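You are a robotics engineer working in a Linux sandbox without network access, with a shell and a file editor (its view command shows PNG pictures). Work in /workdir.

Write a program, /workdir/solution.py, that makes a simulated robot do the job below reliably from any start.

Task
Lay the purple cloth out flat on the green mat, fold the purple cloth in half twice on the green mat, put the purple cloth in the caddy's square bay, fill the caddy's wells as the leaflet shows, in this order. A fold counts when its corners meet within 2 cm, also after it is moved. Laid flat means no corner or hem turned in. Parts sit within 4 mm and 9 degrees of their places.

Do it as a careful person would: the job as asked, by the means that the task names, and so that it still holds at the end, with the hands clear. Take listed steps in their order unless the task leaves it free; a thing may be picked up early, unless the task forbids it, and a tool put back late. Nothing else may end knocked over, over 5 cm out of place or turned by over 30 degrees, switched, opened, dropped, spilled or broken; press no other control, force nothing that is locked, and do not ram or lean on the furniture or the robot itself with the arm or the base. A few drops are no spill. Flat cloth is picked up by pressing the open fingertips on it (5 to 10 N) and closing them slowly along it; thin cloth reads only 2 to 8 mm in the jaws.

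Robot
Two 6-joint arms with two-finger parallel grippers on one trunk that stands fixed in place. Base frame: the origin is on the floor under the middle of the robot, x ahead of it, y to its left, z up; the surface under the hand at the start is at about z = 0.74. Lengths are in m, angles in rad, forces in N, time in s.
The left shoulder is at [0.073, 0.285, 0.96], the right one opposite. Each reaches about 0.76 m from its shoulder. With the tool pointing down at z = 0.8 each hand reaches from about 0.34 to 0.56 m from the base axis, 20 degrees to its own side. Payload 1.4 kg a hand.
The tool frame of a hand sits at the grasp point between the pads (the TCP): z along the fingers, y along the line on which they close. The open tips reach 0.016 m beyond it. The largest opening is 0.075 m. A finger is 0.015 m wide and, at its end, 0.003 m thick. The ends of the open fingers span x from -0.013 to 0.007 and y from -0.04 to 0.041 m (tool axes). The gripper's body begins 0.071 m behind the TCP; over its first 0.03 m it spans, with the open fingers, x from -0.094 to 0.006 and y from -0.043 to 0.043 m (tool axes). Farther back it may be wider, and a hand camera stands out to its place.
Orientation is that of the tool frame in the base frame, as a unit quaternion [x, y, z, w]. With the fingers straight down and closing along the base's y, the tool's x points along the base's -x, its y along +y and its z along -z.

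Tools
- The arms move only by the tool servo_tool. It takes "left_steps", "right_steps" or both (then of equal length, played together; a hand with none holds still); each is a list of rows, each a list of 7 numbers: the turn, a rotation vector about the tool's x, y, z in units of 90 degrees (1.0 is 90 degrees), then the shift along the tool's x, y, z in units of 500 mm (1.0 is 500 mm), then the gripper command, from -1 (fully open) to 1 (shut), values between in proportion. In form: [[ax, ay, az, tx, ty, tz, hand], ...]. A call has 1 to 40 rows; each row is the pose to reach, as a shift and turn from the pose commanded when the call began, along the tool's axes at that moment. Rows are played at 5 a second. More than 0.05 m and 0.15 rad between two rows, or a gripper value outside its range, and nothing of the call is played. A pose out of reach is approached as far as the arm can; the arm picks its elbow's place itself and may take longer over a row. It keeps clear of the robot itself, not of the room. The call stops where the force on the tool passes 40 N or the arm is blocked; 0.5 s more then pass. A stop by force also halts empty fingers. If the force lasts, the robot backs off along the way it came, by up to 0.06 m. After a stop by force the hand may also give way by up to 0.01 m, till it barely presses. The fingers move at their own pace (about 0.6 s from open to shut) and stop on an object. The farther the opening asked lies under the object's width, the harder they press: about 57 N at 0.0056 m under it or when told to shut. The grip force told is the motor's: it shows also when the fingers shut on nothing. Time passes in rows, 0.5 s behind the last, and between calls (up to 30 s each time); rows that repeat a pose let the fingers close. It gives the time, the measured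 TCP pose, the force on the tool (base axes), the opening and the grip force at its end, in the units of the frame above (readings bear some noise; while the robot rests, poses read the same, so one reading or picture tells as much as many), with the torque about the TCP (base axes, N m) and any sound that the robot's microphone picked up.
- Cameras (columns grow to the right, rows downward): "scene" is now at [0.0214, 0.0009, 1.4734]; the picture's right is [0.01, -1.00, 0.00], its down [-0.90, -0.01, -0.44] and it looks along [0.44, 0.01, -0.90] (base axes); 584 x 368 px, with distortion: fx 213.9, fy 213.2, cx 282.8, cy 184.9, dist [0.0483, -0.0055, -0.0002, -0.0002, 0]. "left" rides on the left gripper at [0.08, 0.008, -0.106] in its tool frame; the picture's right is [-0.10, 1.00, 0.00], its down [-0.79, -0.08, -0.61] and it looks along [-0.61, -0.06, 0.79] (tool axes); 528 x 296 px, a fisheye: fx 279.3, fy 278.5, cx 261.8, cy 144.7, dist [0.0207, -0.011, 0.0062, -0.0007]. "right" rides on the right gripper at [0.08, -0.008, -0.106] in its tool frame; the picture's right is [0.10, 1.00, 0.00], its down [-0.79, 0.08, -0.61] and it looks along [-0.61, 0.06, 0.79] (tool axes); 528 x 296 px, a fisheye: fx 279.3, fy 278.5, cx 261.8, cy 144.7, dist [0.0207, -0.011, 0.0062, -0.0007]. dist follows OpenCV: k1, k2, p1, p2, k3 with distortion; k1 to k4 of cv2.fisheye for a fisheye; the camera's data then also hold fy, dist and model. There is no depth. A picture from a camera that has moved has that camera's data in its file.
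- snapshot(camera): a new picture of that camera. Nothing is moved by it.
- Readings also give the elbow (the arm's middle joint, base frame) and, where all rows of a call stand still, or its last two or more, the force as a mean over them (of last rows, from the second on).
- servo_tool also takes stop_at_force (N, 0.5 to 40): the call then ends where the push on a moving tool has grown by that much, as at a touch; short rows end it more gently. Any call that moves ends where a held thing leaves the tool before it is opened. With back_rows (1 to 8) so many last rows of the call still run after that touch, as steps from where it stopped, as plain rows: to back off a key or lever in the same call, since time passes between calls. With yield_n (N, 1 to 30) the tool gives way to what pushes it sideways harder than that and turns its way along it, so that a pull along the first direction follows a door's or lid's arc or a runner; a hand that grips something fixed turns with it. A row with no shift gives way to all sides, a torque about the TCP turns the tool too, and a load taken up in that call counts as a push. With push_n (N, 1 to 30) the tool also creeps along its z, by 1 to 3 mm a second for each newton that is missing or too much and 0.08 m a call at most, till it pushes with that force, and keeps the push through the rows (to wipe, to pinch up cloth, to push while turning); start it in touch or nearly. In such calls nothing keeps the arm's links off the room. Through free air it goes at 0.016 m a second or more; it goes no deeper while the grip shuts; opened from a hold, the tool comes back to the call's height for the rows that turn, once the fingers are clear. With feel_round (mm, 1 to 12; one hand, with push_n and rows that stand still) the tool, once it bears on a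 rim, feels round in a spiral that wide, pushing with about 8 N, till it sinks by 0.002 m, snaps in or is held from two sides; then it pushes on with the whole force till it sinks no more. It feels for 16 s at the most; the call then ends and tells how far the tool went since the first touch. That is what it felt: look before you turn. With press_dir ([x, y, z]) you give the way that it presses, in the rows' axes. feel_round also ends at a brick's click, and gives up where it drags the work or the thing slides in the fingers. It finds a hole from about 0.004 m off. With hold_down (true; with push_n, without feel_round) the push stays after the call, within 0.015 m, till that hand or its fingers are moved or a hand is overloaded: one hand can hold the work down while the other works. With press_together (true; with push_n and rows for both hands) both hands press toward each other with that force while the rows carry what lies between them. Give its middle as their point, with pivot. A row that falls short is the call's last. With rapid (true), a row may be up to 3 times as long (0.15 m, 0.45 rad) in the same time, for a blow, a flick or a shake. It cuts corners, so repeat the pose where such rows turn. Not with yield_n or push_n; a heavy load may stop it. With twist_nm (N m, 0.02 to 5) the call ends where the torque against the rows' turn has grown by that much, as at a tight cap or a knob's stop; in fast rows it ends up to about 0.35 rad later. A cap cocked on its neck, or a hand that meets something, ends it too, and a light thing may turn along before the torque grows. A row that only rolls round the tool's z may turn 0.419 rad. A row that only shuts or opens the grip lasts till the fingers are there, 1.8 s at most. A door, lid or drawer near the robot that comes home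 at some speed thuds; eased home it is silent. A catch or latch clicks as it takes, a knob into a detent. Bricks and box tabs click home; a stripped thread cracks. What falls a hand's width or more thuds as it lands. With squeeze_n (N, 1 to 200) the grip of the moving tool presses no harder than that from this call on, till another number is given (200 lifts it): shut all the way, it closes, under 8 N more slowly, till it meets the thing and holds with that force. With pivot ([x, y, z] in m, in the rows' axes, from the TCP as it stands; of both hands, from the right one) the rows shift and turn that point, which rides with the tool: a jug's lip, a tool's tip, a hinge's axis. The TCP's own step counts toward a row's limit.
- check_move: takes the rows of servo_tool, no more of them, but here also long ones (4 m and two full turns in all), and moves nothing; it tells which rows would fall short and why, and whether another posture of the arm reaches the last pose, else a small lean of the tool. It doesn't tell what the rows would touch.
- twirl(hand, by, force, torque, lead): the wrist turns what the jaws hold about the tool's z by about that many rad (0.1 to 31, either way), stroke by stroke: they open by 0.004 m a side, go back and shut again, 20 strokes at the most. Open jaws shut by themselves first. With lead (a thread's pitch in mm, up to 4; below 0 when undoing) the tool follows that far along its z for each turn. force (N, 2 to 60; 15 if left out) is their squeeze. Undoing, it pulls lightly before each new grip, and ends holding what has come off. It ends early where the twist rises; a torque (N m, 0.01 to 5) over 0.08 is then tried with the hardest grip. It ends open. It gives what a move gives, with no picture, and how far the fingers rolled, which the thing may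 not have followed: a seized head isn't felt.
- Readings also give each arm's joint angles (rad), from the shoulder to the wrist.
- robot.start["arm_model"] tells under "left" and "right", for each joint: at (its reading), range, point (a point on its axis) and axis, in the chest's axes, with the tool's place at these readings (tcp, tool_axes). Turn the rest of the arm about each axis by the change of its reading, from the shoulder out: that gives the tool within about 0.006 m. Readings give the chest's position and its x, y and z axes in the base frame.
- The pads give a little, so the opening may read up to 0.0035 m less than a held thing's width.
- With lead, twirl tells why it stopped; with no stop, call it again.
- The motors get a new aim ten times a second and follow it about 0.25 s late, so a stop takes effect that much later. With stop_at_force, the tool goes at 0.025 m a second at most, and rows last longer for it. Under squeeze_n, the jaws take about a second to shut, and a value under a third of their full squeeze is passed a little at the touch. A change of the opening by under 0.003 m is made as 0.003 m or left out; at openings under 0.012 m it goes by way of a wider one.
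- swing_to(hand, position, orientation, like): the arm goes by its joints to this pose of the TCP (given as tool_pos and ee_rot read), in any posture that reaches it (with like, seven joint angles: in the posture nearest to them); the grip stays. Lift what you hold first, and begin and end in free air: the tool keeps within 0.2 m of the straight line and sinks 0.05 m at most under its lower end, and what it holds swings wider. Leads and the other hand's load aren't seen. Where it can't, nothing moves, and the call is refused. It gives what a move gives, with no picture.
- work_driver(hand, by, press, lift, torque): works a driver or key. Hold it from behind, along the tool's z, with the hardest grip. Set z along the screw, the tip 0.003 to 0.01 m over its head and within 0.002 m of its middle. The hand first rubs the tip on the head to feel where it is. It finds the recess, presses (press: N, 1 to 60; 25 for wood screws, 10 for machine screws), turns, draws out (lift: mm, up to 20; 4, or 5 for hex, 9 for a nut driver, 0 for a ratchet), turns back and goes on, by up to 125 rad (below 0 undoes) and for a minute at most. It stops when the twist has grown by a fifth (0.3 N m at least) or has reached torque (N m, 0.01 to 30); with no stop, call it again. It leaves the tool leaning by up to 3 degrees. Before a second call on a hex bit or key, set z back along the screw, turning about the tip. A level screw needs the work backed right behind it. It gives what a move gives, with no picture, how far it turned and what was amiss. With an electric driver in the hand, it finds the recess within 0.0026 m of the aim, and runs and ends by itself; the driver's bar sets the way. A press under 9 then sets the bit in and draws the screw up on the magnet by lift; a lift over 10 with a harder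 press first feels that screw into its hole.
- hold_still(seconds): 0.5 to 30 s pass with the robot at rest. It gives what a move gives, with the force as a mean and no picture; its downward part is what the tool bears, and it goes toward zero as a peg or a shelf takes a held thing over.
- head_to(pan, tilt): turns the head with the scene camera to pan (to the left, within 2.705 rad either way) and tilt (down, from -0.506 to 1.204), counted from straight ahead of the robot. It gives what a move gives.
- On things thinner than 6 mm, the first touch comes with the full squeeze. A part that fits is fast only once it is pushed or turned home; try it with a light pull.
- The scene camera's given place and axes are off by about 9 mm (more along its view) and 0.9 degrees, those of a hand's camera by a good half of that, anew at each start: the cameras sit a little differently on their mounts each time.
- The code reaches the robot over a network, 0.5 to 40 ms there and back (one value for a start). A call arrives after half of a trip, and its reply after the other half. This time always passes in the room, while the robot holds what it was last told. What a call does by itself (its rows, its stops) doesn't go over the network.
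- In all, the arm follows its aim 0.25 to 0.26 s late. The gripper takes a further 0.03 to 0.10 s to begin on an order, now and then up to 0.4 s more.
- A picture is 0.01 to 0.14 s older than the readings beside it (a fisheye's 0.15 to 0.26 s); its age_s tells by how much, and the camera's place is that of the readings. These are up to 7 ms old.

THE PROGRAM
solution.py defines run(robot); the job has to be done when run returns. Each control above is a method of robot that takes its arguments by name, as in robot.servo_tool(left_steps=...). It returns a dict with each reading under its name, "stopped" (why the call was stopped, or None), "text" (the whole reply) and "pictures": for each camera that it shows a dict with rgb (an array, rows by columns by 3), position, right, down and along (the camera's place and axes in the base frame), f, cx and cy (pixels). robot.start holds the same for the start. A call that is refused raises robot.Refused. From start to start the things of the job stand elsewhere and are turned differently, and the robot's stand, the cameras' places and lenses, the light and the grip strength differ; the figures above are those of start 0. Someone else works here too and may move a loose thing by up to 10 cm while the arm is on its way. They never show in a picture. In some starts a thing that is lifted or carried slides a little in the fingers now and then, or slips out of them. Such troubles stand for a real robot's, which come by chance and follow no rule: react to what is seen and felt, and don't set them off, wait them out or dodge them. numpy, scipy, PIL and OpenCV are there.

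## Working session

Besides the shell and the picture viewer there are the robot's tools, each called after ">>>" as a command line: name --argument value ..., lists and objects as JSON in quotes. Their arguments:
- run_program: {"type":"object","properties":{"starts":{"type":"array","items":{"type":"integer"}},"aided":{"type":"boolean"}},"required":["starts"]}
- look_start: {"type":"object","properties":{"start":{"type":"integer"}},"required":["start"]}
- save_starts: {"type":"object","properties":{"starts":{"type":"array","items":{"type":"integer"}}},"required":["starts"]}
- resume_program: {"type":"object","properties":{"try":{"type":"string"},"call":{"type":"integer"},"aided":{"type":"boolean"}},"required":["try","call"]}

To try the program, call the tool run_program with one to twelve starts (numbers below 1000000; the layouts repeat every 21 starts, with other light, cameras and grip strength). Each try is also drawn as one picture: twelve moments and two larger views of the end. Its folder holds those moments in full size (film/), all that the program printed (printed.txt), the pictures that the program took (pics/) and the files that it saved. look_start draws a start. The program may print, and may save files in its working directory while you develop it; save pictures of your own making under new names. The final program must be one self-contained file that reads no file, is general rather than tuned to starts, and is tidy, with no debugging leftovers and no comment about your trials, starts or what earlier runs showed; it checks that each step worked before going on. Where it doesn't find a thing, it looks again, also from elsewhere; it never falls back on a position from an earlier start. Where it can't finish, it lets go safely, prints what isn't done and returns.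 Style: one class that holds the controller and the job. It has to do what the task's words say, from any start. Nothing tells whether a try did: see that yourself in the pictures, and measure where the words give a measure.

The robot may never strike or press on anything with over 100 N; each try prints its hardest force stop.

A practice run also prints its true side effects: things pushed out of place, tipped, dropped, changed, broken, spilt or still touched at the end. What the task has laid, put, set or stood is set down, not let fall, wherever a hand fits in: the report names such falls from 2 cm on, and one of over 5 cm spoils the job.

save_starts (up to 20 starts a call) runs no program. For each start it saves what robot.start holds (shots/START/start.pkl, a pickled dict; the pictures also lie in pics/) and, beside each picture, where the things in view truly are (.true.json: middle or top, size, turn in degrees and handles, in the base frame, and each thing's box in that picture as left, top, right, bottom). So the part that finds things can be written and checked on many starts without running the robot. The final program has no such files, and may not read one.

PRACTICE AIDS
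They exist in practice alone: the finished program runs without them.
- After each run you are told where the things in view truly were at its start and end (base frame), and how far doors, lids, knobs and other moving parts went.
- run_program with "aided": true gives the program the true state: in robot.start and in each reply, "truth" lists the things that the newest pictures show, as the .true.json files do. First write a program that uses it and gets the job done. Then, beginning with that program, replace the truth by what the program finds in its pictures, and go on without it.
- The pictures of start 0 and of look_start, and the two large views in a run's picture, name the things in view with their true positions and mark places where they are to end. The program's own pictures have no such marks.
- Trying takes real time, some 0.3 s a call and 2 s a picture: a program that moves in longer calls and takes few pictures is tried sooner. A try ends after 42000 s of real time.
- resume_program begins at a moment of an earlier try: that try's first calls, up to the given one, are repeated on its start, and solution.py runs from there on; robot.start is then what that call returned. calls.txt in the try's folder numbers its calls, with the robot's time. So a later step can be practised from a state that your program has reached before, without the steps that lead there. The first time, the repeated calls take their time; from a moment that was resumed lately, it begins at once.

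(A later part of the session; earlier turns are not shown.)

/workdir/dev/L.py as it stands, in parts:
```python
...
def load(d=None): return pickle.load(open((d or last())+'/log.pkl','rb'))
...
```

```bash
cd /workdir; cat src/p2_vis.py; cat src/p3z_world.py
```

```text
# ---- Pictures --------------------------------------------------------------------------
def half_level(core, strength):
    """Grows the sure part of a coloured patch out to where the colour has fallen by half."""
    core = cv2.morphologyEx(core.astype(np.float32), cv2.MORPH_OPEN, np.ones((3, 3), np.uint8))
    weight = cv2.GaussianBlur(core, (0, 0), 2.5)
    level = cv2.GaussianBlur(core * strength, (0, 0), 2.5) / (weight + 1e-6)
    return ((weight > 0.03) & (strength > 0.55 * level) | (weight > 0.8)).astype(np.float32)


def make_view(picture):
    """A picture with its lens, its pose and colour measures that do not depend on the light."""
    image = cv2.GaussianBlur(picture["rgb"].astype(np.float32), (0, 0), 0.8)
    logs, value = np.log(image + 6), image.mean(2)
    red, blue = logs[..., 0] - logs[..., 1], logs[..., 2] - logs[..., 1]
    grey = (np.abs(red) < 0.25) & (np.abs(blue) < 0.3)
    white = grey & (value >= np.percentile(value[grey], 92)) if grey.any() else ~grey
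    red, blue = red - np.median(red[white]), blue - np.median(blue[white])
    colour = image / np.median(image[white], 0)
    axes = Rotation.from_matrix(np.c_[picture["right"], picture["down"], picture["along"]]).as_matrix()
    return SimpleNamespace(
        rgb=picture["rgb"], pose=(np.array(picture["position"], float), axes),
        focal=np.array([picture["f"], picture["fy"]]), centre=np.array([picture["cx"], picture["cy"]]),
        lens=np.array(picture["dist"]), fisheye=picture["model"] == "fisheye",
        red=red, blue=blue, value=value / np.median(value[white]), colour=colour,
        green=((red < -0.25) & (blue < -0.02) & (blue > red)).astype(np.float32),
        purple=half_level((red > 0.1) & (blue > 0.28) & (blue > red), colour @ np.float32([-0.5, -0.5, 1])),
        hidden=np.zeros(value.shape, np.float32))


def project(view, points, pose=None):
    eye, axes = pose or view.pose
    seen, k = (np.asarray(points, float) - eye) @ axes, view.lens
    if view.fisheye:
        radius = np.hypot(seen[..., 0], seen[..., 1]) + 1e-12
        angle = np.arctan2(radius, seen[..., 2])
        a2 = np.minimum(angle ** 2, 2.2)
        flat = seen[..., :2] * (angle * (1 + a2 * (k[0] + a2 * (k[1] + a2 * (k[2] + a2 * k[3])))) / radius)[..., None]
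    else:
        x, y = np.moveaxis(seen[..., :2] / np.maximum(seen[..., 2:], 1e-3), -1, 0)
        r2 = np.minimum(x * x + y * y, 5)
        gain = 1 + r2 * (k[0] + r2 * (k[1] + r2 * k[4]))
        flat = np.stack([x * gain + 2 * k[2] * x * y + k[3] * (r2 + 2 * x * x),
                         y * gain + k[2] * (r2 + 2 * y * y) + 2 * k[3] * x * y], -1)
    return flat * view.focal + view.centre


def rays(view, pixels):
    flat = (np.asarray(pixels, float).reshape(-1, 2) - view.centre) / view.focal
    if view.fisheye:
        flat = cv2.fisheye.undistortPoints(flat[:, None], np.eye(3), view.lens)[:, 0]
    else:
        flat = cv2.undistortPoints(flat[:, None], np.eye(3), view.lens)[:, 0]
    return unit(np.c_[flat, np.ones(len(flat))]) @ view.pose[1].T


def on_plane(view, pixels, z):
    ray = rays(view, pixels)
    return view.pose[0] + ray * ((z - view.pose[0][2]) / np.minimum(ray[:, 2], -1e-3))[:, None]


def sample(image, pixels, outside=0):
    shape = pixels.shape[:-1]
    count = pixels.size // 2
    rows = np.resize(np.clip(pixels, -1e4, 1e4).astype(np.float32), (count // 512 + 1, 512, 2))
    values = cv2.remap(image, rows, None, cv2.INTER_LINEAR, borderMode=cv2.BORDER_CONSTANT, borderValue=outside)
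    return values.reshape((-1,) + image.shape[2:])[:count].reshape(shape + image.shape[2:])


def grid(frame, xs, ys, z):
    x, y = np.meshgrid(xs, ys, indexing="ij")
    return place(np.stack([x, y, np.full_like(x, z)], -1), frame)


def image_normals(view, points, directions, pose=None):
    """Pixels and outward normals of an outline that runs anticlockwise in the picture."""
    pixels = project(view, points, pose)
    along = unit(project(view, points + 1e-4 * directions, pose) - pixels)
    return pixels, np.c_[-along[:, 1], along[:, 0]]


def find_edges(view, pixels, normals, reach, kind):
    """Looks along each normal for an edge of this kind: where it is, and whether one is there."""
    steps = np.arange(-reach - 4, reach + 4.01, 0.5)
    line = pixels[:, None] + steps[None, :, None] * normals[:, None]
    value = sample(view.value, line)
    deep, inner, outer, beyond = slice(0, -16), slice(4, -12), slice(12, -4), slice(16, None)
    rise = value[:, 10:-6] - value[:, 6:-10]
    hidden = sample(view.hidden, line, 1) > 0
    ok = ~(hidden[:, inner] | hidden[:, outer] | hidden[:, 8:-8])
    cloth_or_mat = sample(view.green + view.purple, line) > 0.5
    if kind == "mat":
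        ok &= (sample(view.green, line[:, deep]) > 0.5) & (value[:, beyond] > 1.35 * value[:, deep])
        ok &= (np.abs(sample(view.red, line[:, beyond])) < 0.15) & ~cloth_or_mat[:, beyond]
    elif kind == "rim":
        ok &= (value[:, inner] < 0.55) & (value[:, beyond] > np.maximum(1.5 * value[:, inner], 0.35))
        ok &= (np.abs(sample(view.blue, line[:, beyond])) < 0.15) & ~cloth_or_mat[:, deep]
    elif kind == "well":
        ok &= (value[:, outer] < 0.55) & (value[:, outer] > 1.25 * value[:, inner])
        ok &= np.abs(sample(view.red, line[:, inner])) < 0.3
    elif kind == "brink":
        rise = -rise
        ok &= (value[:, inner] < 0.6) & (value[:, inner] > 1.3 * value[:, outer])
        ok &= np.abs(sample(view.red, line[:, inner])) < 0.3
    elif kind == "finger":
        ok = (value[:, inner] < 0.35) & (value[:, beyond] > 1.5 * value[:, inner]) & ~cloth_or_mat[:, deep]
    elif kind == "part":
        colour = np.sqrt(sample(view.colour, line))
        rise = np.linalg.norm(colour[:, 10:-6] - colour[:, 6:-10], axis=2)
    score = np.where(ok, rise, 0) * (1 - 0.3 * np.abs(steps[8:-8]) / reach)
    rows, best = np.arange(len(pixels)), np.clip(score.argmax(1), 1, score.shape[1] - 2)
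    before, peak, after = rise[rows, best - 1], rise[rows, best], rise[rows, best + 1]
    found = (score[rows, best] > (0.015 if kind in ("well", "brink", "part") else 0.035)) & (peak >= np.maximum(before, after))
    offset = steps[8:-8][best] + found * 0.25 * (before - after) / np.minimum(before - 2 * peak + after, -1e-6)
    return pixels + offset[:, None] * normals, found


def match_edges(view, edges, reach, pose=None):
    """Model points of which the edge was found, with the pixel found and its normal."""
    matches = [(np.zeros((0, 3)), np.zeros((0, 2)), np.zeros((0, 2)))]
    for kind, points, directions in edges:
        if len(points):
            pixels, normals = image_normals(view, points, directions, pose)
            pixels, found = find_edges(view, pixels, normals, reach, kind)
            matches.append((points[found], pixels[found], normals[found]))
    return [np.concatenate(column) for column in zip(*matches)]


def mat_edges(frame):
    corners = np.array([[1, -1, 0], [1, 1, 0], [-1, 1, 0], [-1, -1, 0]]) * MAT_HALF + MAT_Z * UP
    return [("mat", *outline(place(corners, frame), 0.012, trim=0.008))]


def caddy_edges(frame, eye, wells=range(len(WELLS))):
    """The caddy's top edges and the rims of its wells, where they show a contrast from `eye`."""
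    eye, (x, y) = local(eye, frame), CADDY_HALF
    block = outline([[-x, -0.04, BLOCK_Z], [-x, -y, BLOCK_Z], [x, -y, BLOCK_Z], [x, -0.04, BLOCK_Z]], 0.01, False, 0.005)
    walls = outline([[x, -0.03, WALL_Z], [x, y, WALL_Z], [-x, y, WALL_Z], [-x, -0.03, WALL_Z]], 0.011, False, 0.005)
    edges = []
    for (points, directions), solid in ((block, True), (walls, False)):
        facing = ((eye - points) * np.cross(directions, UP)).sum(1) / (eye[2] - points[:, 2])
        edges.append(("rim", points[facing < -0.02], directions[facing < -0.02]))
        if solid:
            edges.append(("brink", points[facing > 0.15], directions[facing > 0.15]))
    angles = np.linspace(0, 2 * np.pi, 24, endpoint=False)
    spokes = np.c_[np.cos(angles), np.sin(angles), 0 * angles]
    for well in WELLS[list(wells)]:
        points = at_height(well, BLOCK_Z) + well[2] * spokes
        floor = points + (points - eye) * (BLOCK_Z - WELL_Z) / (eye[2] - BLOCK_Z)
        dark = np.linalg.norm(floor[:, :2] - well[:2], axis=1) > well[2] + 0.003
        edges.append(("well", points[dark], np.cross(UP, spokes[dark])))
    return [(kind, place(points, frame), directions @ about_z(frame[2]).T) for kind, points, directions in edges]


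def finger_edges(opening):
    edges = []
    for side in (1, -1):
        corners = (FINGER + [0, opening / 2, 0]) * [1, side, 1]
        corners = corners if opening > 0.02 else corners[:4]
        edges.append(("finger", *outline(corners[::side], 0.0025, closed=False)))
    return edges


def hand_mask(view, mount, opening):
    """The pixels that the hand's own fingers and body cover."""
    mask = np.zeros(view.value.shape, np.uint8)
    finger = np.r_[[[0.008, 0.026, -0.075], [0.008, 0.025, -0.06]], FINGER, [[-0.06, 0, -0.055], [-0.06, 0.02, -0.075]]]
    shapes = [(finger + [0, opening / 2, 0]) * [1, side, 1] for side in (1, -1)]
    shapes.append([[0.008, 0.06, -0.061], [0.008, -0.06, -0.061], [0.02, -0.06, -0.11], [0.02, 0.06, -0.11]])
    for shape in shapes:
        cv2.fillPoly(mask, [project(view, outline(shape, 0.004)[0], mount).round().astype(np.int32)], 1)
    return cv2.dilate(mask, np.ones((7, 7), np.uint8)).astype(np.float32)


def fit_edges(view, pose_for, edges_for, spread, reaches, blur=0.4):
    """Finds the small change whose camera pose lays the model's edges on those of the picture.

    Gives the change, its information matrix and the number of edge points that agree.
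    """
    change = np.zeros(len(spread))
    for reach in reaches:
        pose = pose_for(change)
        points, pixels, normals = match_edges(view, edges_for(pose[0], reach), reach, pose)

        def misfit(trial):
            across = ((project(view, points, pose_for(trial)) - pixels) * normals).sum(1)
            across = across / max(reach / 6, blur)
            return np.r_[np.sign(across) * np.sqrt(np.log1p(across ** 2)), trial / spread]

        fit = least_squares(misfit, change, x_scale=spread, max_nfev=30)
        change = fit.x
    slopes = fit.jac[:len(points)]
    return change, slopes.T @ slopes, int((np.abs(fit.fun[:len(points)]) < 1.4).sum())



def cloth_shape(view, frame, xs, ys, z):
    """The cloth's outline, area and corners within a patch of the table, or None."""
    points, step = grid(frame, xs, ys, z), xs[1] - xs[0]
    pixels = project(view, points)
    hidden = sample(view.hidden, pixels, 1) > 0
    hidden[[0, -1]] = hidden[:, [0, -1]] = True
    mask = ((sample(view.purple, pixels) > 0.5) & ~hidden).astype(np.uint8)
    contours = cv2.findContours(mask, cv2.RETR_EXTERNAL, cv2.CHAIN_APPROX_NONE)[0]
    contour = max(contours, key=cv2.contourArea, default=None)
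    if contour is None or cv2.contourArea(contour) * step ** 2 < 0.0004:
        return None
    mask = cv2.drawContours(np.zeros(mask.shape, np.float32), [contour], -1, 1, -1)
    columns, rows = contour[:, 0].T
    disc = cv2.getStructuringElement(cv2.MORPH_ELLIPSE, (2 * round(0.016 / step) + 1,) * 2).astype(np.float32)
    share = cv2.filter2D(mask, -1, disc / disc.sum())[rows, columns]
    inside = cv2.filter2D(mask[..., None] * points, -1, disc / disc.sum())[rows, columns] / share[:, None]
    free = cv2.distanceTransform((~hidden).astype(np.uint8), cv2.DIST_L2, 3)[rows, columns] * step > 0.008
    edge, corners = points[rows, columns], []
    for i in np.argsort(share):
        near = np.linalg.norm(edge - edge[i], axis=1) < 0.022
        if share[i] > 0.49:
            break
        if free[i] and share[i] <= share[near].min():
            corners.append(Corner(edge[i], unit(at_height(edge[i] - inside[i], 0)), share[i], view.pose[0]))
        free &= ~near
    return SimpleNamespace(edge=edge, corners=corners, area=mask.sum() * step ** 2,
                           middle=points[mask > 0].mean(0), view=view)


def hem_shadow(view, a, b):
    """How clearly a step in brightness, as at a hem that lies on top, runs over the cloth from a to b."""
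    share, across = np.linspace(0.1, 0.9, 30)[:, None], unit(np.cross(UP, b - a))
    offsets = np.arange(-0.012, 0.013, 0.004)
    lines = np.array([a + share * (b - a) + (first + share * (last - first) + 4 * bow * share * (1 - share)) * across
                      for first in offsets for last in offsets for bow in offsets])
    pixels = [project(view, lines + offset * across) for offset in (-0.009, -0.003, 0.003, 0.009)]
    steps = np.diff([np.log(sample(view.value, spot) + 0.02) for spot in pixels], axis=0)
    step = np.clip((steps[1] - (steps[0] + steps[2]) / 2) / 0.12, -1, 1)
    inside = cv2.erode(view.purple, np.ones((3, 3), np.uint8))
    return np.abs((step * sample(inside, pixels[0]) * sample(inside, pixels[3])).mean(1)).max()


def cloth_near(view, point, half=0.08):
    steps = np.arange(-half, half, 0.001)
    shape = cloth_shape(view, (point[0], point[1], 0), steps, steps, point[2])
    if shape is None:
        raise Trouble("the cloth is not where it was expected")
    return shape


def corner_near(view, point, outward, within=0.035):
    """The cloth's corner that points `outward` close to `point`."""
    costs = [(np.linalg.norm(corner.point - point) + 0.3 * corner.share, corner)
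             for corner in cloth_near(view, point).corners
             if corner.outward @ outward > 0.6 and np.linalg.norm(corner.point - point) < within]
    if not costs:
        raise Trouble("a corner of the cloth is not where it was expected")
    return min(costs, key=lambda entry: entry[0])[1]


def corner_at(corner, z):
    """The corner moved along its line of sight to another height."""
    ray = corner.point - corner.eye
    return corner._replace(point=corner.eye + ray * (z - corner.eye[2]) / ray[2])


def cloth_box(shape, yaw):
    """The smallest box round the cloth: its frame, its sides, and the cloth's own corners in it.

    The corners come in the order near right, near left, far left, far right.
    """
    turned = np.radians(cv2.minAreaRect(shape.edge[:, :2].astype(np.float32))[2])
    yaw += wrap(turned - yaw, np.pi / 2)
    edge = local(shape.edge, (0, 0, yaw))
    frame = np.r_[place((edge.min(0) + edge.max(0)) / 2, (0, 0, yaw))[:2], yaw]
    corners = shape.edge[(edge[:, :2] @ [[-1, -1, 1, 1], [-1, 1, 1, -1]]).argmax(0)]
    return frame, np.ptp(edge[:, :2], axis=0), corners


def caddy_guess(view, mat):
    """The frame at which a slate-blue patch of the caddy's size stands out best from the table."""
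    step, best = 0.004, (0.45, None)
    slate = ((view.value < 0.6) & (view.blue - view.red > 0.04) & (view.blue < 0.3) & (view.red > -0.25)).astype(np.float32)
    slate -= view.value > 0.65
    inner = tuple(int(size) | 1 for size in 2 * CADDY_HALF[::-1] / step)
    outer = inner[0] + 10, inner[1] + 10
    for yaw in mat[2] + np.arange(-0.6, 0.61, 0.03):
        points = grid((*place([0, -0.45, 0], mat)[:2], yaw), np.arange(-0.32, 0.32, step), np.arange(-0.45, 0.45, step), BLOCK_Z)
        patch = sample(slate, project(view, points))
        inside, whole = (cv2.boxFilter(patch, -1, size, normalize=False, borderType=cv2.BORDER_CONSTANT) for size in (inner, outer))
        score = inside / np.prod(inner) - (whole - inside) / (np.prod(outer) - np.prod(inner))
        if score.max() > best[0]:
            best = score.max(), np.r_[points.reshape(-1, 3)[score.argmax(), :2], yaw]
    return best[1]


def part_radius(part, share):
    return part.radius * np.interp(share, [0.72, 0.82], [1, part.neck])


def part_misfit(view, part, feet):
    """For each of these places of its foot, how badly the part's colours and outline fit the picture (0 to 1)."""
    front = unit((view.pose[0] - feet) * [1, 1, 0])
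    image = np.dstack([view.red, view.blue, np.log(view.value + 0.02), 1 - view.hidden])

    def seen(spots):
        share, radius, angle = np.array(spots, float).T[..., None, None]
        points = feet + radius * (np.cos(angle) * front + np.sin(angle) * np.cross(UP, front)) + share * part.height * UP
        return sample(image, project(view, points))

    colours = seen([(share, part_radius(part, share) * (0.55 if share == 1 else 1), angle * (2.6 if share == 1 else 1))
                    for share, *_ in part.looks for angle in (-0.9, -0.3, 0.3, 0.9)])
    expected = np.repeat(part.looks, 4, 0)[:, None, 1:]
    tolerance = 0.05 + 0.33 * np.hypot(expected[..., 0], expected[..., 1])
    shade = colours[..., 2] - np.log(expected[..., 2])
    shade -= np.clip(np.median(shade, 0), -0.7, 0.1)
    extreme = (expected[..., 2] == expected[..., 2].max()) * 1.0 - (expected[..., 2] == expected[..., 2].min())
    misfit = (((colours[..., :2] - expected[..., :2]) ** 2).sum(2) / tolerance ** 2
              + (shade / np.where(shade * extreme > 0, 0.6, 0.2)) ** 2)
    inside = np.where(colours[..., 3] < 0.5, 0.45, misfit / (misfit + 3)).mean(0)
    rim = [(share, side * np.pi / 2) for share in (0.1, 0.3, 0.55, 0.7) for side in (1, -1)]
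    rim += [(0, angle) for angle in (-0.8, 0, 0.8)] + [(1, angle) for angle in (-2.4, -1.6, 1.6, 2.4, np.pi)]
    inner, outer = (seen([(share, part_radius(part, share) + step, angle) for share, angle in rim]) for step in (-0.0035, 0.003))
    contrast = ((inner - outer)[..., :3] ** 2).sum(2) / 0.12 ** 2
    return 0.6 * inside + 0.4 * np.where(inner[..., 3] * outer[..., 3] < 0.5, 0.4, 1 / (1 + contrast)).mean(0)


def part_edges(part, eye):
    """The outline of a part that stands at the origin, as seen from `eye`."""
    front, edges = heading(eye), []
    for share, reach in ((0, 1.4), (1, np.pi)):
        radius = part_radius(part, share)
        spokes = np.array([towards(front + angle) for angle in np.linspace(-reach, reach, int(reach * radius / 0.0013))])
        edges.append(("part", share * part.height * UP + radius * spokes, np.cross(UP, spokes)))
    shares = np.arange(0.002, part.height, 0.002) / part.height
    shares = shares[(part.neck == 1) | (shares < 0.71) | (shares > 0.88)]
    for side in (1, -1):
        spoke = towards(front + side * np.arccos(min(part.radius / np.hypot(*eye[:2]), 1)))
        points = np.outer(part_radius(part, shares), spoke) + np.outer(shares * part.height, UP)
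        edges.append(("part", points, np.tile(UP, (len(points), 1))))
    return edges


def fit_part(view, part, pose, spread, reach=0.005):
    """Moves the part's pose (foot and axes) onto its outline. Also gives the share of the outline that fits."""
    def camera_for(change):
        foot, axes = compose(pose, nudged((np.zeros(3), np.eye(3)), change))
        return axes.T @ (view.pose[0] - foot), axes.T @ view.pose[1]

    pixels = reach * view.focal[0] / np.linalg.norm(view.pose[0] - pose[0])
    change, _, count = fit_edges(view, camera_for, lambda eye, reach: part_edges(part, eye), np.array(spread),
                                 np.geomspace(max(pixels, 3), 3, 3).round(), 0.8)
    camera = camera_for(change)
    points = np.concatenate([edge[1] for edge in part_edges(part, camera[0])])
    visible = (sample(view.hidden, project(view, points, camera), 1) == 0).sum()
    return compose(pose, nudged((np.zeros(3), np.eye(3)), change)), count / max(visible, 20)

    # ---- The things on the table -------------------------------------------------------
    def fit_caddy(self, view, spread, reaches):
        """Moves the caddy's frame onto its edges in a picture. Gives the number of edge points that agree."""
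        frame, given = self.caddy, view.pose
        wells = [i for i in range(len(WELLS)) if i not in self.filled]

        def pose_for(change):
            return place(local(given[0], frame + change), frame), about_z(-change[2]) @ given[1]

        change, _, count = fit_edges(view, pose_for, lambda eye, reach: caddy_edges(frame, eye, wells),
                                     np.array([spread, spread, 6 * spread]), reaches)
        if count >= 20:
            self.caddy = frame + change
            self.feet.update({part: self.well(part) for part in PARTS if part.well in self.filled})
        return count

    def well(self, part):
        return place(at_height(WELLS[part.well], WELL_Z), self.caddy)

    def survey_table(self):
        """Finds the caddy and the loose parts from the head."""
        self.park()
        for aside in (0.0, -0.5, 0.4):
            view = self.scene(aside)
            self.caddy = caddy_guess(view, self.mat)
            if self.caddy is not None:
                self.fit_caddy(view, 0.005, (3, 2.5, 2.5))
                self.find_parts([view])
                return view
        raise Trouble("the caddy is not to be seen")

    def find_parts(self, views):
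        """Gives each loose part the place at which it fits all these pictures best, the clearest part first."""
        feet = grid(self.mat, np.arange(-0.32, 0.2, 0.004), np.arange(-0.8, 0.22, 0.004), TABLE_Z).reshape(-1, 3)
        inside = local(feet, self.caddy)
        feet = feet[(inside[:, 0] < -CADDY_HALF[0]) | (np.abs(inside[:, 1]) > CADDY_HALF[1] + 0.15 * (inside[:, 0] > 0.12))]
        misfits = {part: np.mean([part_misfit(view, part, feet) for view in views], 0)
                   for part in PARTS if part.well not in self.filled}
        while misfits:
            part = min(misfits, key=lambda part: misfits[part].min())
            self.feet[part] = feet[misfits.pop(part).argmin()]
            for other, misfit in misfits.items():
                misfit[np.linalg.norm(feet - self.feet[part], axis=1) < part.radius + other.radius - 0.004] = 1

    def clearance(self, pose, opening, without=None):
        """How far the fingers, and how far the rest of the hand, stay from the things on the table."""
        gaps = []
        for points, fingers in zip(hand_points(round(opening, 3)), (True, False)):
            points = pose[0] + points @ pose[1].T
            inside = local(points, self.caddy)
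            top = [CADDY_HALF[0], BAY_MIDDLE[1] - BAY_HALF, BLOCK_Z] if fingers else [*CADDY_HALF, WALL_Z]
            gap = [gap_to_box(inside, [*-CADDY_HALF, 0], top), points[:, 2] - TABLE_Z + fingers,
                   gap_to_box(inside - np.outer(inside[:, 2] - TABLE_Z, [0.35, 0, 0]), *LEAFLET_ROOM)]
            gap += [gap_to_part(points, part, foot) for part, foot in self.feet.items() if not (fingers and part is without)]
            gaps.append(np.min(gap))
        return gaps
```

```bash
cd /workdir; cat dev/devtools.py dev/cl.py dev/e25.py dev/ed.py dev/show.py dev/t14.py dev/lay.py dbg.sh; ls runs | tail -30
```

```text
# ======== development harness ========
import pickle, os, sys, time, traceback
np.set_printoptions(precision=4,suppress=True,linewidth=170)
_dbg=open('dbg.txt','w') if not globals().get('OFFLINE') else sys.stdout
def D(*a): print(*a,file=_dbg,flush=True)
class Spy:
    def __init__(s,robot): s.r=robot; s.start=robot.start; s.Refused=robot.Refused; s.n=0; s.pics=[]; s.truth={}; s.take(robot.start); s.job=None
    def take(s,r):
        for t in r.get('truth') or []: s.truth[t['name']]=t
    def __getattr__(s,k):
        def f(**a):
            r=getattr(s.r,k)(**a); s.n+=1; s.take(r)
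            if k=='snapshot': s.pics.append(dict(n=s.n,cam=a['camera'],pic=r['pictures'][a['camera']],reply={k:v for k,v in s.job.reply.items() if k!='pictures'},truth=r.get('truth')))
            elif r.get('stopped') or any('out of reach' in x for x in r): D('!%d'%s.n,(r.get('stopped') or '').split(';')[0][15:],*[x[0]+':'+r[x].split(': ')[-1].replace('the arm would ','')[:42] for x in r if 'out of reach' in x])
            return r
        return f
def state(j): return {k:({PARTS.index(p):f for p,f in v.items()} if k=='feet' else v) for k,v in j.__dict__.items() if k not in('robot','reply')}
def mark(j,tag):
    pickle.dump(state(j),open(f'state_{tag}.pkl','wb')); D('MARK',tag,j.robot.n,'t',round(j.reply['t']))
def restore(j,path):
    j.adrift=set(); j.__dict__.update(pickle.load(open(path,'rb')))
    j.feet={PARTS[i]:f for i,f in j.feet.items()}
    if j.gaze is None: j.gaze=j.pan=heading(place([0,-.2,0],j.mat))
    if 'aim' in j.__dict__: j.command={h:inverse(h,p)[0] for h,p in j.__dict__.pop('aim').items()}
def keep(j,view,tag=''):
    j.robot.pics[-1].update(pose=view.pose,tag=tag,hidden=view.hidden>0,tool=getattr(view,'tool',None),mat=j.mat,caddy=j.caddy); return view
def true_mat(j):
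    T=j.robot.truth; m=np.array(T['green mat']['top']); d=np.array(T["caddy's square bay"]['top'])-m
    if not hasattr(j,'tm'): j.tm=np.r_[m[:2],heading(d)-np.arctan2(-.479,.030)]
    return j.tm
def mine(j,P): return place(local(P,true_mat(j)),j.mat)
def cloth(j,tag=''):
    keep(j,j.scene(),tag); c=j.robot.truth.get('purple cloth')
    if c: D(tag,'corners',np.round(local(c['own_corners'],true_mat(j))*1e3).astype(int).tolist(),'open',c['lies_open'],'top',c['top_z']); return mine(j,c['own_corners'])
def run(robot):
    spy=Spy(robot); j=Packer(spy); spy.job=j
    try: experiment(j)
    except Exception as e: D('EXC',repr(e),[f'{f.name}:{f.lineno}' for f in traceback.extract_tb(e.__traceback__) if f.name not in('g','run')])
    pickle.dump(spy.pics,open('log.pkl','wb')); mark(j,'end'); robot.head_to(pan=2.5,tilt=-.4); [robot.snapshot(camera=c) for c in('scene','left','right')]
import glob
def M(j,x,y,z=.742): return place([x,y,z],j.mat)
def mm(j,P): return np.round(local(P,j.mat)*1e3).astype(int).tolist()
def rep(j,h,tag=''):
    R=j.pose(h)[1]
    D(tag,h,'tip',mm(j,j.pose(h)[0]),'w %.1f'%(1e3*j.width(h)),'F',j.reply[h+'_force'],'y_z %.2f x_z %.2f'%(R[2,1],R[2,0]),'n',j.robot.n)
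def variant(): return eval(open('/workdir/dev/variant.txt').read())
def back(j,run,tag):
    restore(j,f'/workdir/runs/{run}/state_{tag}.pkl')
    for e in pickle.load(open(f'/workdir/runs/{run}/log.pkl','rb')): j.robot.truth.update({t['name']:t for t in e['truth'] or [] if 'cloth' not in t['name'] and t['name'] not in j.robot.truth})
def tc(j,tag):
    c=j.robot.truth['purple cloth']; P=np.round(local(c['own_corners'],true_mat(j))*1e3).astype(int)
    D(tag,P.tolist(),'open',c['lies_open'],'top',c['top_z']); return P
def hook(name,before=None,after=None):
    f=getattr(Packer,name)
    def g(j,*a,**k):
        if before: before(j,*a,**k)
        r=f(j,*a,**k)
        if after: after(j,r,*a,**k)
        return r
    setattr(Packer,name,g)
def who(): return [f.name for f in traceback.extract_stack() if f.name not in('g','<lambda>','who','look','scene','<dictcomp>','<listcomp>')][-1]
hook('look',after=lambda j,v,h,*a,**k: keep(j,v,who()+' '+h[0]+str(j.robot.n)))
hook('scene',after=lambda j,v,*a,**k: keep(j,v,'scene'+str(j.robot.n)))
def nextv():
    V=variant(); n=int(open('/workdir/dev/count.txt').read()); open('/workdir/dev/count.txt','w').write(str(n+1)); D(V[n%len(V)]); return V[n%len(V)]
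def gaps(j,tag):
    c=j.robot.truth['purple cloth']; P=np.round(local(c['own_corners'],true_mat(j))*1e3).astype(int)[:,:2]
    if tag=='f1': D(tag,'A-D',*(P[0]-P[3]),'B-C',*(P[1]-P[2]),'top',c['top_z'])
    else: D(tag,'C',*P[2],'A',*(P[0]-P[2]),'B',*(P[1]-P[2]),'D',*(P[3]-P[2]),'MAX',round(cdist(P,P).max()),'top',c['top_z'])
hook('grip',before=lambda j,o,*a,**k: [(keep(j,j.look(h,False),'Xheld '+who()),D('w%.1f'%(1e3*j.width(h)))) for h in o if o[h]>0 and who() not in('spread','draw_away')])
def experiment(j):
    j.park(); j.find_mat()
    for h in SIDE: j.calibrate(h); j.park(h)
    j.survey_table(); j.sheet=j.choose_sheet()
    s=j.survey_cloth(); j.spread(j.choose_hem(s))
    s=j.survey_cloth(); keep(j,s.view,'Xlaid'); D('flat',int(j.lies_flat(s)),j.robot.truth['purple cloth']['lies_open']); mark(j,'laid')
    if cloth_box(s,j.mat[2])[2][1][0]<NEAREST_CORNER: j.draw_away(s); s=j.survey_cloth()
    j.fold_first(s); s=j.survey_cloth(); keep(j,s.view,'Xf1'); gaps(j,'f1'); mark(j,'fold1')
    j.fold_second(s); s=j.survey_cloth(); keep(j,s.view,'Xf2'); gaps(j,'f2'); mark(j,'fold2')
    while local(s.middle,j.mat)[1]>-.38:
        j.stow(s); s=j.survey_cloth(); keep(j,s.view,'Xst'); gaps(j,'stow')
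import glob
def sub(*pairs):
    for a,b in zip(pairs[::2],pairs[1::2]):
        hit=[f for f in glob.glob('/workdir/src/*.py') if a in open(f).read()]
        if not hit: print('MISSING:',a[:70])
        for f in hit: s=open(f).read(); open(f,'w').write(s.replace(a,b))
def cut(a,z,b):
    hit=[f for f in glob.glob('/workdir/src/*.py') if a in open(f).read()]
    assert len(hit)==1,(a,hit); s=open(hit[0]).read(); i=s.index(a); k=s.index(z,i+1) if z else len(s)
    open(hit[0],'w').write(s[:i]+b+s[k:])
# show.py rundir|-|N(last N runs) cols scale [tag filter]: tagged pictures; scene pictures are cropped to the mat
from L import *
import re
d=sys.argv[1];ds=[last()] if d=='-' else [last(i) for i in range(int(d))][::-1] if d.isdigit() else sorted(glob.glob('/workdir/runs/'+d));ims=[]
for d in ds:
  for e in load(d):
    if not e.get('tag') or (len(sys.argv)>4 and not any(re.search(k,e['tag']) for k in sys.argv[4:])): continue
    i=bgr(e['pic']['rgb'])
    if e['cam']=='scene':
        v=vw(e);c=project(v,place([-.03,-.12,.8],e['mat']));k=296/(v.focal[0]*.72)
        i=cv2.warpAffine(i,np.array([[k,0,264-k*c[0]],[0,k,148-k*c[1]]]),(528,296),flags=cv2.INTER_CUBIC)
    else: i=np.ascontiguousarray(i[::-1,::-1])
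    ims.append(label(i,(d.split('/')[-1]+' ' if len(ds)>1 else '')+e['tag']))
mont(ims,int(sys.argv[2]),'/workdir/view/a.png',float(sys.argv[3]))
from lay import *
ims=[]
for d in sorted(glob.glob('/workdir/runs/'+sys.argv[1]+'_*')):
    L=load(d); H=[e for e in L if e.get('tag')=='Xheld']
    def crop(e,half=.14):
        c=[t for t in e['truth'] if t['name']=='purple cloth'][0]['centre']; v=vw(e); a=np.linspace(half,-half,296)
        return bgr(sample(v.rgb,project(v,grid((*c[:2],e['mat'][2]),a,a,.755))))
    def get(t,k=-1):
        E=[e for e in L if e.get('tag','').startswith(t)]
        if not E: return np.zeros((296,296,3),np.uint8)
        return crop(E[k],.19 if t=='Xf1' else .14) if E[k]['cam']=='scene' else np.ascontiguousarray(bgr(E[k]['pic']['rgb'])[::-1,::-1][:,64:464])
    ims.append(label(np.hstack([get(t) for t in sys.argv[3:]]),d[-7:]))
mont(ims,1+(len(sys.argv)<7),'/workdir/view/a.png',float(sys.argv[2]))
from L import *
def truth(s):
    t=json.load(open(f'/workdir/shots/{s}/pics/000_scene.true.json'))
    return {x['name']:x for x in (t if isinstance(t,list) else t['things'])}
def matof(s):
    T=truth(s); m=np.array(T['green mat']['top']); d=np.array(T["caddy's square bay"]['top'])-m
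    return np.r_[m[:2],heading(d)-np.arctan2(-.479,.030)]
if __name__=='__main__':
  for s in range(21):
    try: m=matof(s)
    except Exception as e: m=matof(s+21)
    P=lambda x,y: place([x,y,0],m)
    print(s,np.round(m,2),'R: nr %.2f mr %.2f fr %.2f nl %.2f nm %.2f'%tuple(distance('right',P(*p)) for p in[(-.21,-.21),(-.06,-.21),(.09,-.21),(-.21,.09),(-.21,-.06)]),' L: nr %.2f fr %.2f nl %.2f fl %.2f bay %.2f'%tuple(distance('left',P(*p)) for p in[(-.21,-.21),(.09,-.21),(-.21,.09),(.09,.09),(.03,-.479)]),'Rbay %.2f'%distance('right',P(.03,-.479)), 'nl x %.2f'%P(-.21,.09)[0])
  for roll in (0,.8,1.57):
    o=[]
    for lean in np.arange(0,1.4,.2):
        R=tool_axes(0,lean,roll); r=max(x for x in np.arange(.2,.9,.005) if inverse('right',(np.array([.06+x,-.3,.745])-R@TIP,R))[1]>.05); o.append(round(r,3))
    print(roll,o)
#!/bin/bash
cd /workdir; for d in $(ls -td runs/*_start*/ | head -${1:-1} | tac); do echo "== $d"; cat $d/dbg.txt | tr -d , | tr "\n" ";" | sed "s/MARK /@/g"; echo; done
044_start8
045_start19
046_start12
046_start3
046_start8
046_start9
047_start19
048_start12
048_start17
048_start8
048_start9
049_start1
049_start14
049_start15
049_start16
049_start20
049_start4
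050_start12
050_start20
050_start3
050_start5
050_start7
050_start9
051_start0
051_start10
051_start13
051_start19
051_start2
051_start6
052_start7
```

View /workdir/start0/pics/000_scene.png

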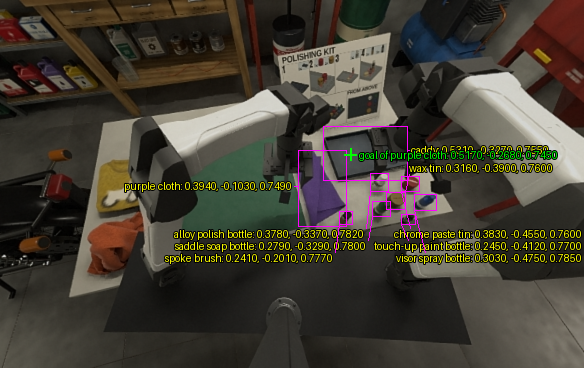

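```bash
cd /workdir/dev; python3 t14.py 050 1 Xf1 'Xheld fold_second' Xf2 Xst; cd ..; ./dbg.sh 13 | cut -c1-700; cat shots/0/pics/000_scene.true.json | python3 -c "
import json,sys
t=json.load(sys.stdin)
for x in (t if isinstance(t,list) else t['things']): print(x)"
```

```text
== runs/050_start20/
@cal 40 t 63;cB 3 22;cA 1 2;w3.4 [-165 154 752];w2.3 [-173 -125 754];laid 1 [[-182 -131 744] [-204 160 752] [91 193 744] [117 -106 744]] open 0.99 top 0.754;@laid 81 t 132;cB 1 -2;cA 1 1;pin [[-185 149 743] [-163 -116 744]];cC 2 0;cD 2 2;w2.3 [-168 142 756];w2.8 [-121 -132 755];fold1 [[-124 -145 751] [-184 145 755] [-182 142 744] [-133 -153 746]] open 0.5 top 0.774;@fold1 113 t 184;cC 3 2;cD 3 1;pin [[-73 -106 748]];w4.4 [-111 116 770];fold2 [[-190 178 746] [-184 143 750] [-182 142 744] [-177 159 758]] open 0.3 top 0.773;@fold2 143 t 221;pin [[-94 49 751]];w8.3 [30 -522 765];stow [[-13 -367 791] [-23 -391 759] [-25 -392 748] [-11 -383 783]] open 0.28 top 0.791;stow [[-13 -367 791] [-23 -391 
== runs/050_start12/
@cal 40 t 61;cB 3 15;cA 0 2;w4.1 [-136 157 751];w2.3 [-138 -112 757];laid 1 [[-154 -126 744] [-172 155 748] [126 182 744] [146 -117 744]] open 0.99 top 0.753;@laid 79 t 125;cB 0 -2;cA 0 2;pin [[-154 143 743] [-135 -111 743]];cC -4 -5;cD 1 0;w2.3 [-138 161 755];w2.3 [-130 -115 759];fold1 [[-169 -124 749] [-151 165 757] [-147 165 749] [-149 -134 745]] open 0.53 top 0.761;@fold1 113 t 181;cC -2 -1;cA 2 0;pin [[-99 -95 745]];w8.5 [-87 122 768];fold2 [[-135 199 745] [-151 166 756] [-148 165 747] [-129 179 759]] open 0.29 top 0.779;@fold2 141 t 215;pin [[-75 57 750]];w7.4 [28 -525 766];stow [[-5 -376 782] [-26 -393 760] [-28 -393 754] [-5 -390 778]] open 0.27 top 0.783;stow [[-5 -376 782] [-26 -39
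== runs/050_start7/
@cal 40 t 62;cB 5 12;cA -1 1;w3.5 [-170 88 751];w2.0 [-176 -188 753];laid 1 [[-188 -194 748] [-205 91 747] [92 103 744] [113 -192 744]] open 0.98 top 0.753;@laid 75 t 134;cB 0 -1;cA 1 1;pin [[-186 77 743] [-166 -178 745]];cC 0 2;cD -1 2;w2.9 [-165 70 754];w3.5 [-131 -199 755];fold1 [[-149 -214 751] [-176 78 758] [-177 76 750] [-144 -223 746]] open 0.52 top 0.762;@fold1 108 t 188;cC 2 -1;cD -1 2;pin [[-85 -180 746]];w7.8 [-109 43 767];fold2 [[-179 82 760] [-173 75 753] [-177 76 747] [-170 61 763]] open 0.28 top 0.797;@fold2 134 t 225;pin [[-91 -36 751]];w7.5 [-46 -262 763];stow [[-119 -126 760] [-115 -132 753] [-119 -129 747] [-113 -146 763]] open 0.28 top 0.794;pin [[-40 -248 751]];w8.7 [28 
== runs/050_start5/
@cal 40 t 61;cB 4 10;!53  r:meet the other arm; short by 0.016 m and 0;cA -1 1;w3.4 [-150 88 752];w2.4 [-154 -190 752];laid 0 [[-171 -194 761] [-182 91 747] [114 95 744] [123 -203 744]] open 0.99 top 0.761;@laid 80 t 131;cB 1 0;cA -1 7;pin [[-165 79 743] [-152 -176 743]];cC -1 2;cD 1 0;w2.2 [-161 86 755];w1.9 [-147 -180 758];fold1 [[-192 -193 749] [-171 97 757] [-167 95 749] [-167 -203 745]] open 0.53 top 0.762;@fold1 110 t 188;cC 1 0;cA 2 0;pin [[-121 -165 745]];w6.1 [-106 53 767];fold2 [[-135 138 744] [-170 97 758] [-167 95 749] [-147 106 762]] open 0.3 top 0.783;@fold2 138 t 225;pin [[-99 -17 750]];w7.4 [-45 -260 763];stow [[-103 -102 744] [-134 -147 758] [-131 -147 749] [-112 -139 761]] 
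== runs/050_start3/
@cal 40 t 61;cB 3 9;cA 1 2;w2.9 [-168 88 752];w2.2 [-177 -188 752];laid 1 [[-191 -195 754] [-201 88 747] [94 101 744] [106 -200 744]] open 0.97 top 0.754;@laid 77 t 130;cB 2 1;cA -1 8;!94 4 (left hand): the held thing left the tool;pin [[-179 78 744] [-173 -177 746]];cC 1 1;cD 1 1;w2.2 [-174 84 756];w2.2 [-157 -186 758];fold1 [[-172 -204 760] [-180 90 755] [-190 91 744] [-174 -211 746]] open 0.54 top 0.76;@fold1 116 t 198;cC 1 0;cD 0 1;pin [[-110 -172 746]];w4.0 [-121 57 767];fold2 [[-176 116 745] [-179 83 753] [-190 91 744] [-189 88 757]] open 0.3 top 0.791;@fold2 143 t 231;pin [[-104 -13 749]];w7.9 [-40 -260 762];stow [[-91 -113 744] [-100 -144 752] [-110 -134 744] [-112 -138 755]] open 0.
== runs/050_start9/
@cal 40 t 62;cB 4 13;cA 2 1;w3.7 [-59 136 753];w2.5 [-125 -134 754];laid 1 [[-147 -137 745] [-95 147 745] [199 97 744] [148 -200 744]] open 0.99 top 0.749;@laid 78 t 141;pin [[164 34 744]];w3.5 [224 11 757];drawn [[-129 -117 745] [-22 150 746] [234 75 743] [151 -193 744]] open 0.9 top 0.769;cB -1 0;cA 1 1;pin [[-7 132 745] [-104 -109 745]];cC -3 -1;cD -1 2;w2.3 [-13 131 755];w2.0 [-53 -135 759];fold1 [[-91 -145 745] [-20 141 755] [-21 139 744] [-76 -155 745]] open 0.53 top 0.761;@fold1 128 t 224;cC -2 0;cA 0 1;pin [[-19 -126 746]];w7.8 [33 85 768];fold2 [[-10 168 747] [-20 138 752] [-21 139 745] [-7 144 764]] open 0.29 top 0.78;@fold2 157 t 257;pin [[32 19 751]];w7.8 [-44 -263 761];stow [[-1
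== runs/051_start10/
flat 1 0.99;@laid 73 t 122;EXC Trouble('the cloth slipped out of the fingers') ['experiment:1487' 'fold_first:1346' 'carry_hem:1283' 'carry:1133'];@end 88 t 143;
== runs/051_start6/
flat 1 0.99;@laid 73 t 124;!88 4 (right hand): the held thing left the tool;EXC Trouble('the cloth slipped out of the fingers') ['experiment:1487' 'fold_first:1346' 'carry_hem:1283' 'carry:1133'];@end 88 t 147;
== runs/051_start0/
flat 0 0.98;@laid 75 t 130;!84 1 (left hand): the arm was blocked (forearm on the other arm);!93 21 (right hand): the held thing left the tool;EXC Trouble('the cloth slipped out of the fingers') ['experiment:1487' 'fold_first:1349' 'carry_hem:1283' 'carry:1133'];@end 93 t 166;
== runs/051_start19/
flat 1 0.99;@laid 71 t 143;!100 4 (right hand): the held thing left the tool;EXC Trouble('the cloth slipped out of the fingers') ['experiment:1487' 'fold_first:1346' 'carry_hem:1283' 'carry:1133'];@end 100 t 197;
== runs/051_start13/
flat 1 1.0;@laid 74 t 129;!85 5 (left hand): the held thing left the tool;w2.3;w2.5;f1 A-D -15 16 B-C 3 10 top 0.764;@fold1 107 t 176;w5.5;f2 C -186 143 A 24 42 B 4 10 D 36 36 MAX 51 top 0.804;@fold2 138 t 213;w8.3;stow C -22 -431 A 29 28 B 8 7 D 38 22 MAX 44 top 0.805;@end 166 t 255;
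== runs/051_start2/
flat 1 0.98;@laid 72 t 126;!86 4 (right hand): the held thing left the tool;w2.5;w2.2;f1 A-D 11 24 B-C 10 14 top 0.767;@fold1 108 t 183;w3.0;f2 C -185 109 A 14 -8 B 10 11 D 11 -8 MAX 19 top 0.773;@fold2 133 t 215;w8.0;stow C -108 -135 A 14 -12 B 13 8 D 10 -16 MAX 24 top 0.777;w8.5;stow C -59 -431 A 29 -10 B 18 8 D 27 -18 MAX 32 top 0.787;@end 173 t 282;
== runs/052_start7/
f1 A-D -5 9 B-C 1 2 top 0.762;F 8.9;up w5.8; [[-161 -185 749] [-175 38 758] [-176 75 752] [-144 -223 746]] open 0.47 top 0.817;hang w5.8; [[-152 -79 777] [-155 -30 789] [-93 52 752] [-63 -167 746]] open 0.24 top 0.935;half w3.8; [[-161 -77 751] [-157 -42 756] [-93 52 752] [-56 -153 746]] open 0.28 top 0.862;!27  l:joint 4 at its end (1 is at the shoulder);;down w3.8; [[-161 -77 751] [-158 -60 769] [-76 43 752] [-56 -153 744]] open 0.34 top 0.788;end w29.6; [[-161 -77 751] [-159 -60 769] [-76 43 752] [-56 -153 744]] open 0.35 top 0.789;f2 C -76 43 A -85 -120 B -83 -103 D 20 -196 MAX 197 top 0.789;@end 38 t 235;
{'name': 'purple cloth', 'centre': [0.394, -0.103, 0.749], 'corners': [[0.549, -0.03, 0.743], [0.212, -0.091, 0.758], [0.295, -0.214, 0.753], [0.562, -0.09, 0.743]], 'top_z': 0.766, 'own_corners': [[0.497, -0.137, 0.762], [0.211, -0.103, 0.766], [0.267, -0.099, 0.748], [0.549, -0.03, 0.743]], 'lies_open': 0.43, 'box': [298, 150, 346, 226]}
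{'name': 'green mat', 'top': [0.376, 0.191, 0.741], 'size': [0.44, 0.44], 'yaw': -77.0}
{'name': "caddy's square bay", 'top': [0.517, -0.268, 0.745], 'size': [0.185, 0.185], 'yaw': -77.0}
{'name': 'wax tin', 'centre': [0.316, -0.39, 0.76], 'size': [0.05, 0.05, 0.04], 'yaw': 96.0, 'tilt': 0, 'foot_top_z': [0.74, 0.78], 'box': [386, 192, 405, 209]}
{'name': 'chrome paste tin', 'centre': [0.383, -0.455, 0.76], 'size': [0.044, 0.044, 0.04], 'yaw': -109.0, 'tilt': 0, 'foot_top_z': [0.74, 0.78], 'box': [401, 176, 419, 191]}
{'name': 'alloy polish bottle', 'centre': [0.378, -0.337, 0.782], 'size': [0.038, 0.038, 0.085], 'yaw': -143.0, 'tilt': 0, 'foot_top_z': [0.74, 0.825], 'box': [370, 173, 388, 191]}
{'name': 'touch-up paint bottle', 'centre': [0.245, -0.412, 0.77], 'size': [0.022, 0.022, 0.06], 'yaw': -130.0, 'tilt': 0, 'foot_top_z': [0.74, 0.8], 'box': [401, 214, 415, 224]}
{'name': 'visor spray bottle', 'centre': [0.303, -0.475, 0.785], 'size': [0.03, 0.03, 0.09], 'yaw': 6.0, 'tilt': 0, 'foot_top_z': [0.74, 0.83], 'box': [414, 194, 436, 210]}
{'name': 'saddle soap bottle', 'centre': [0.279, -0.329, 0.78], 'size': [0.034, 0.034, 0.08], 'yaw': 141.0, 'tilt': 0, 'foot_top_z': [0.74, 0.82], 'box': [372, 201, 390, 216]}
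{'name': 'spoke brush', 'centre': [0.241, -0.201, 0.777], 'size': [0.026, 0.026, 0.075], 'yaw': -31.0, 'tilt': 0, 'foot_top_z': [0.74, 0.815], 'box': [339, 211, 352, 224]}
{'name': 'caddy', 'centre': [0.531, -0.327, 0.755], 'size': [0.315, 0.193, 0.03], 'yaw': -77.0, 'tilt': 0, 'foot_top_z': [0.74, 0.77], 'box': [323, 126, 407, 180]}
```

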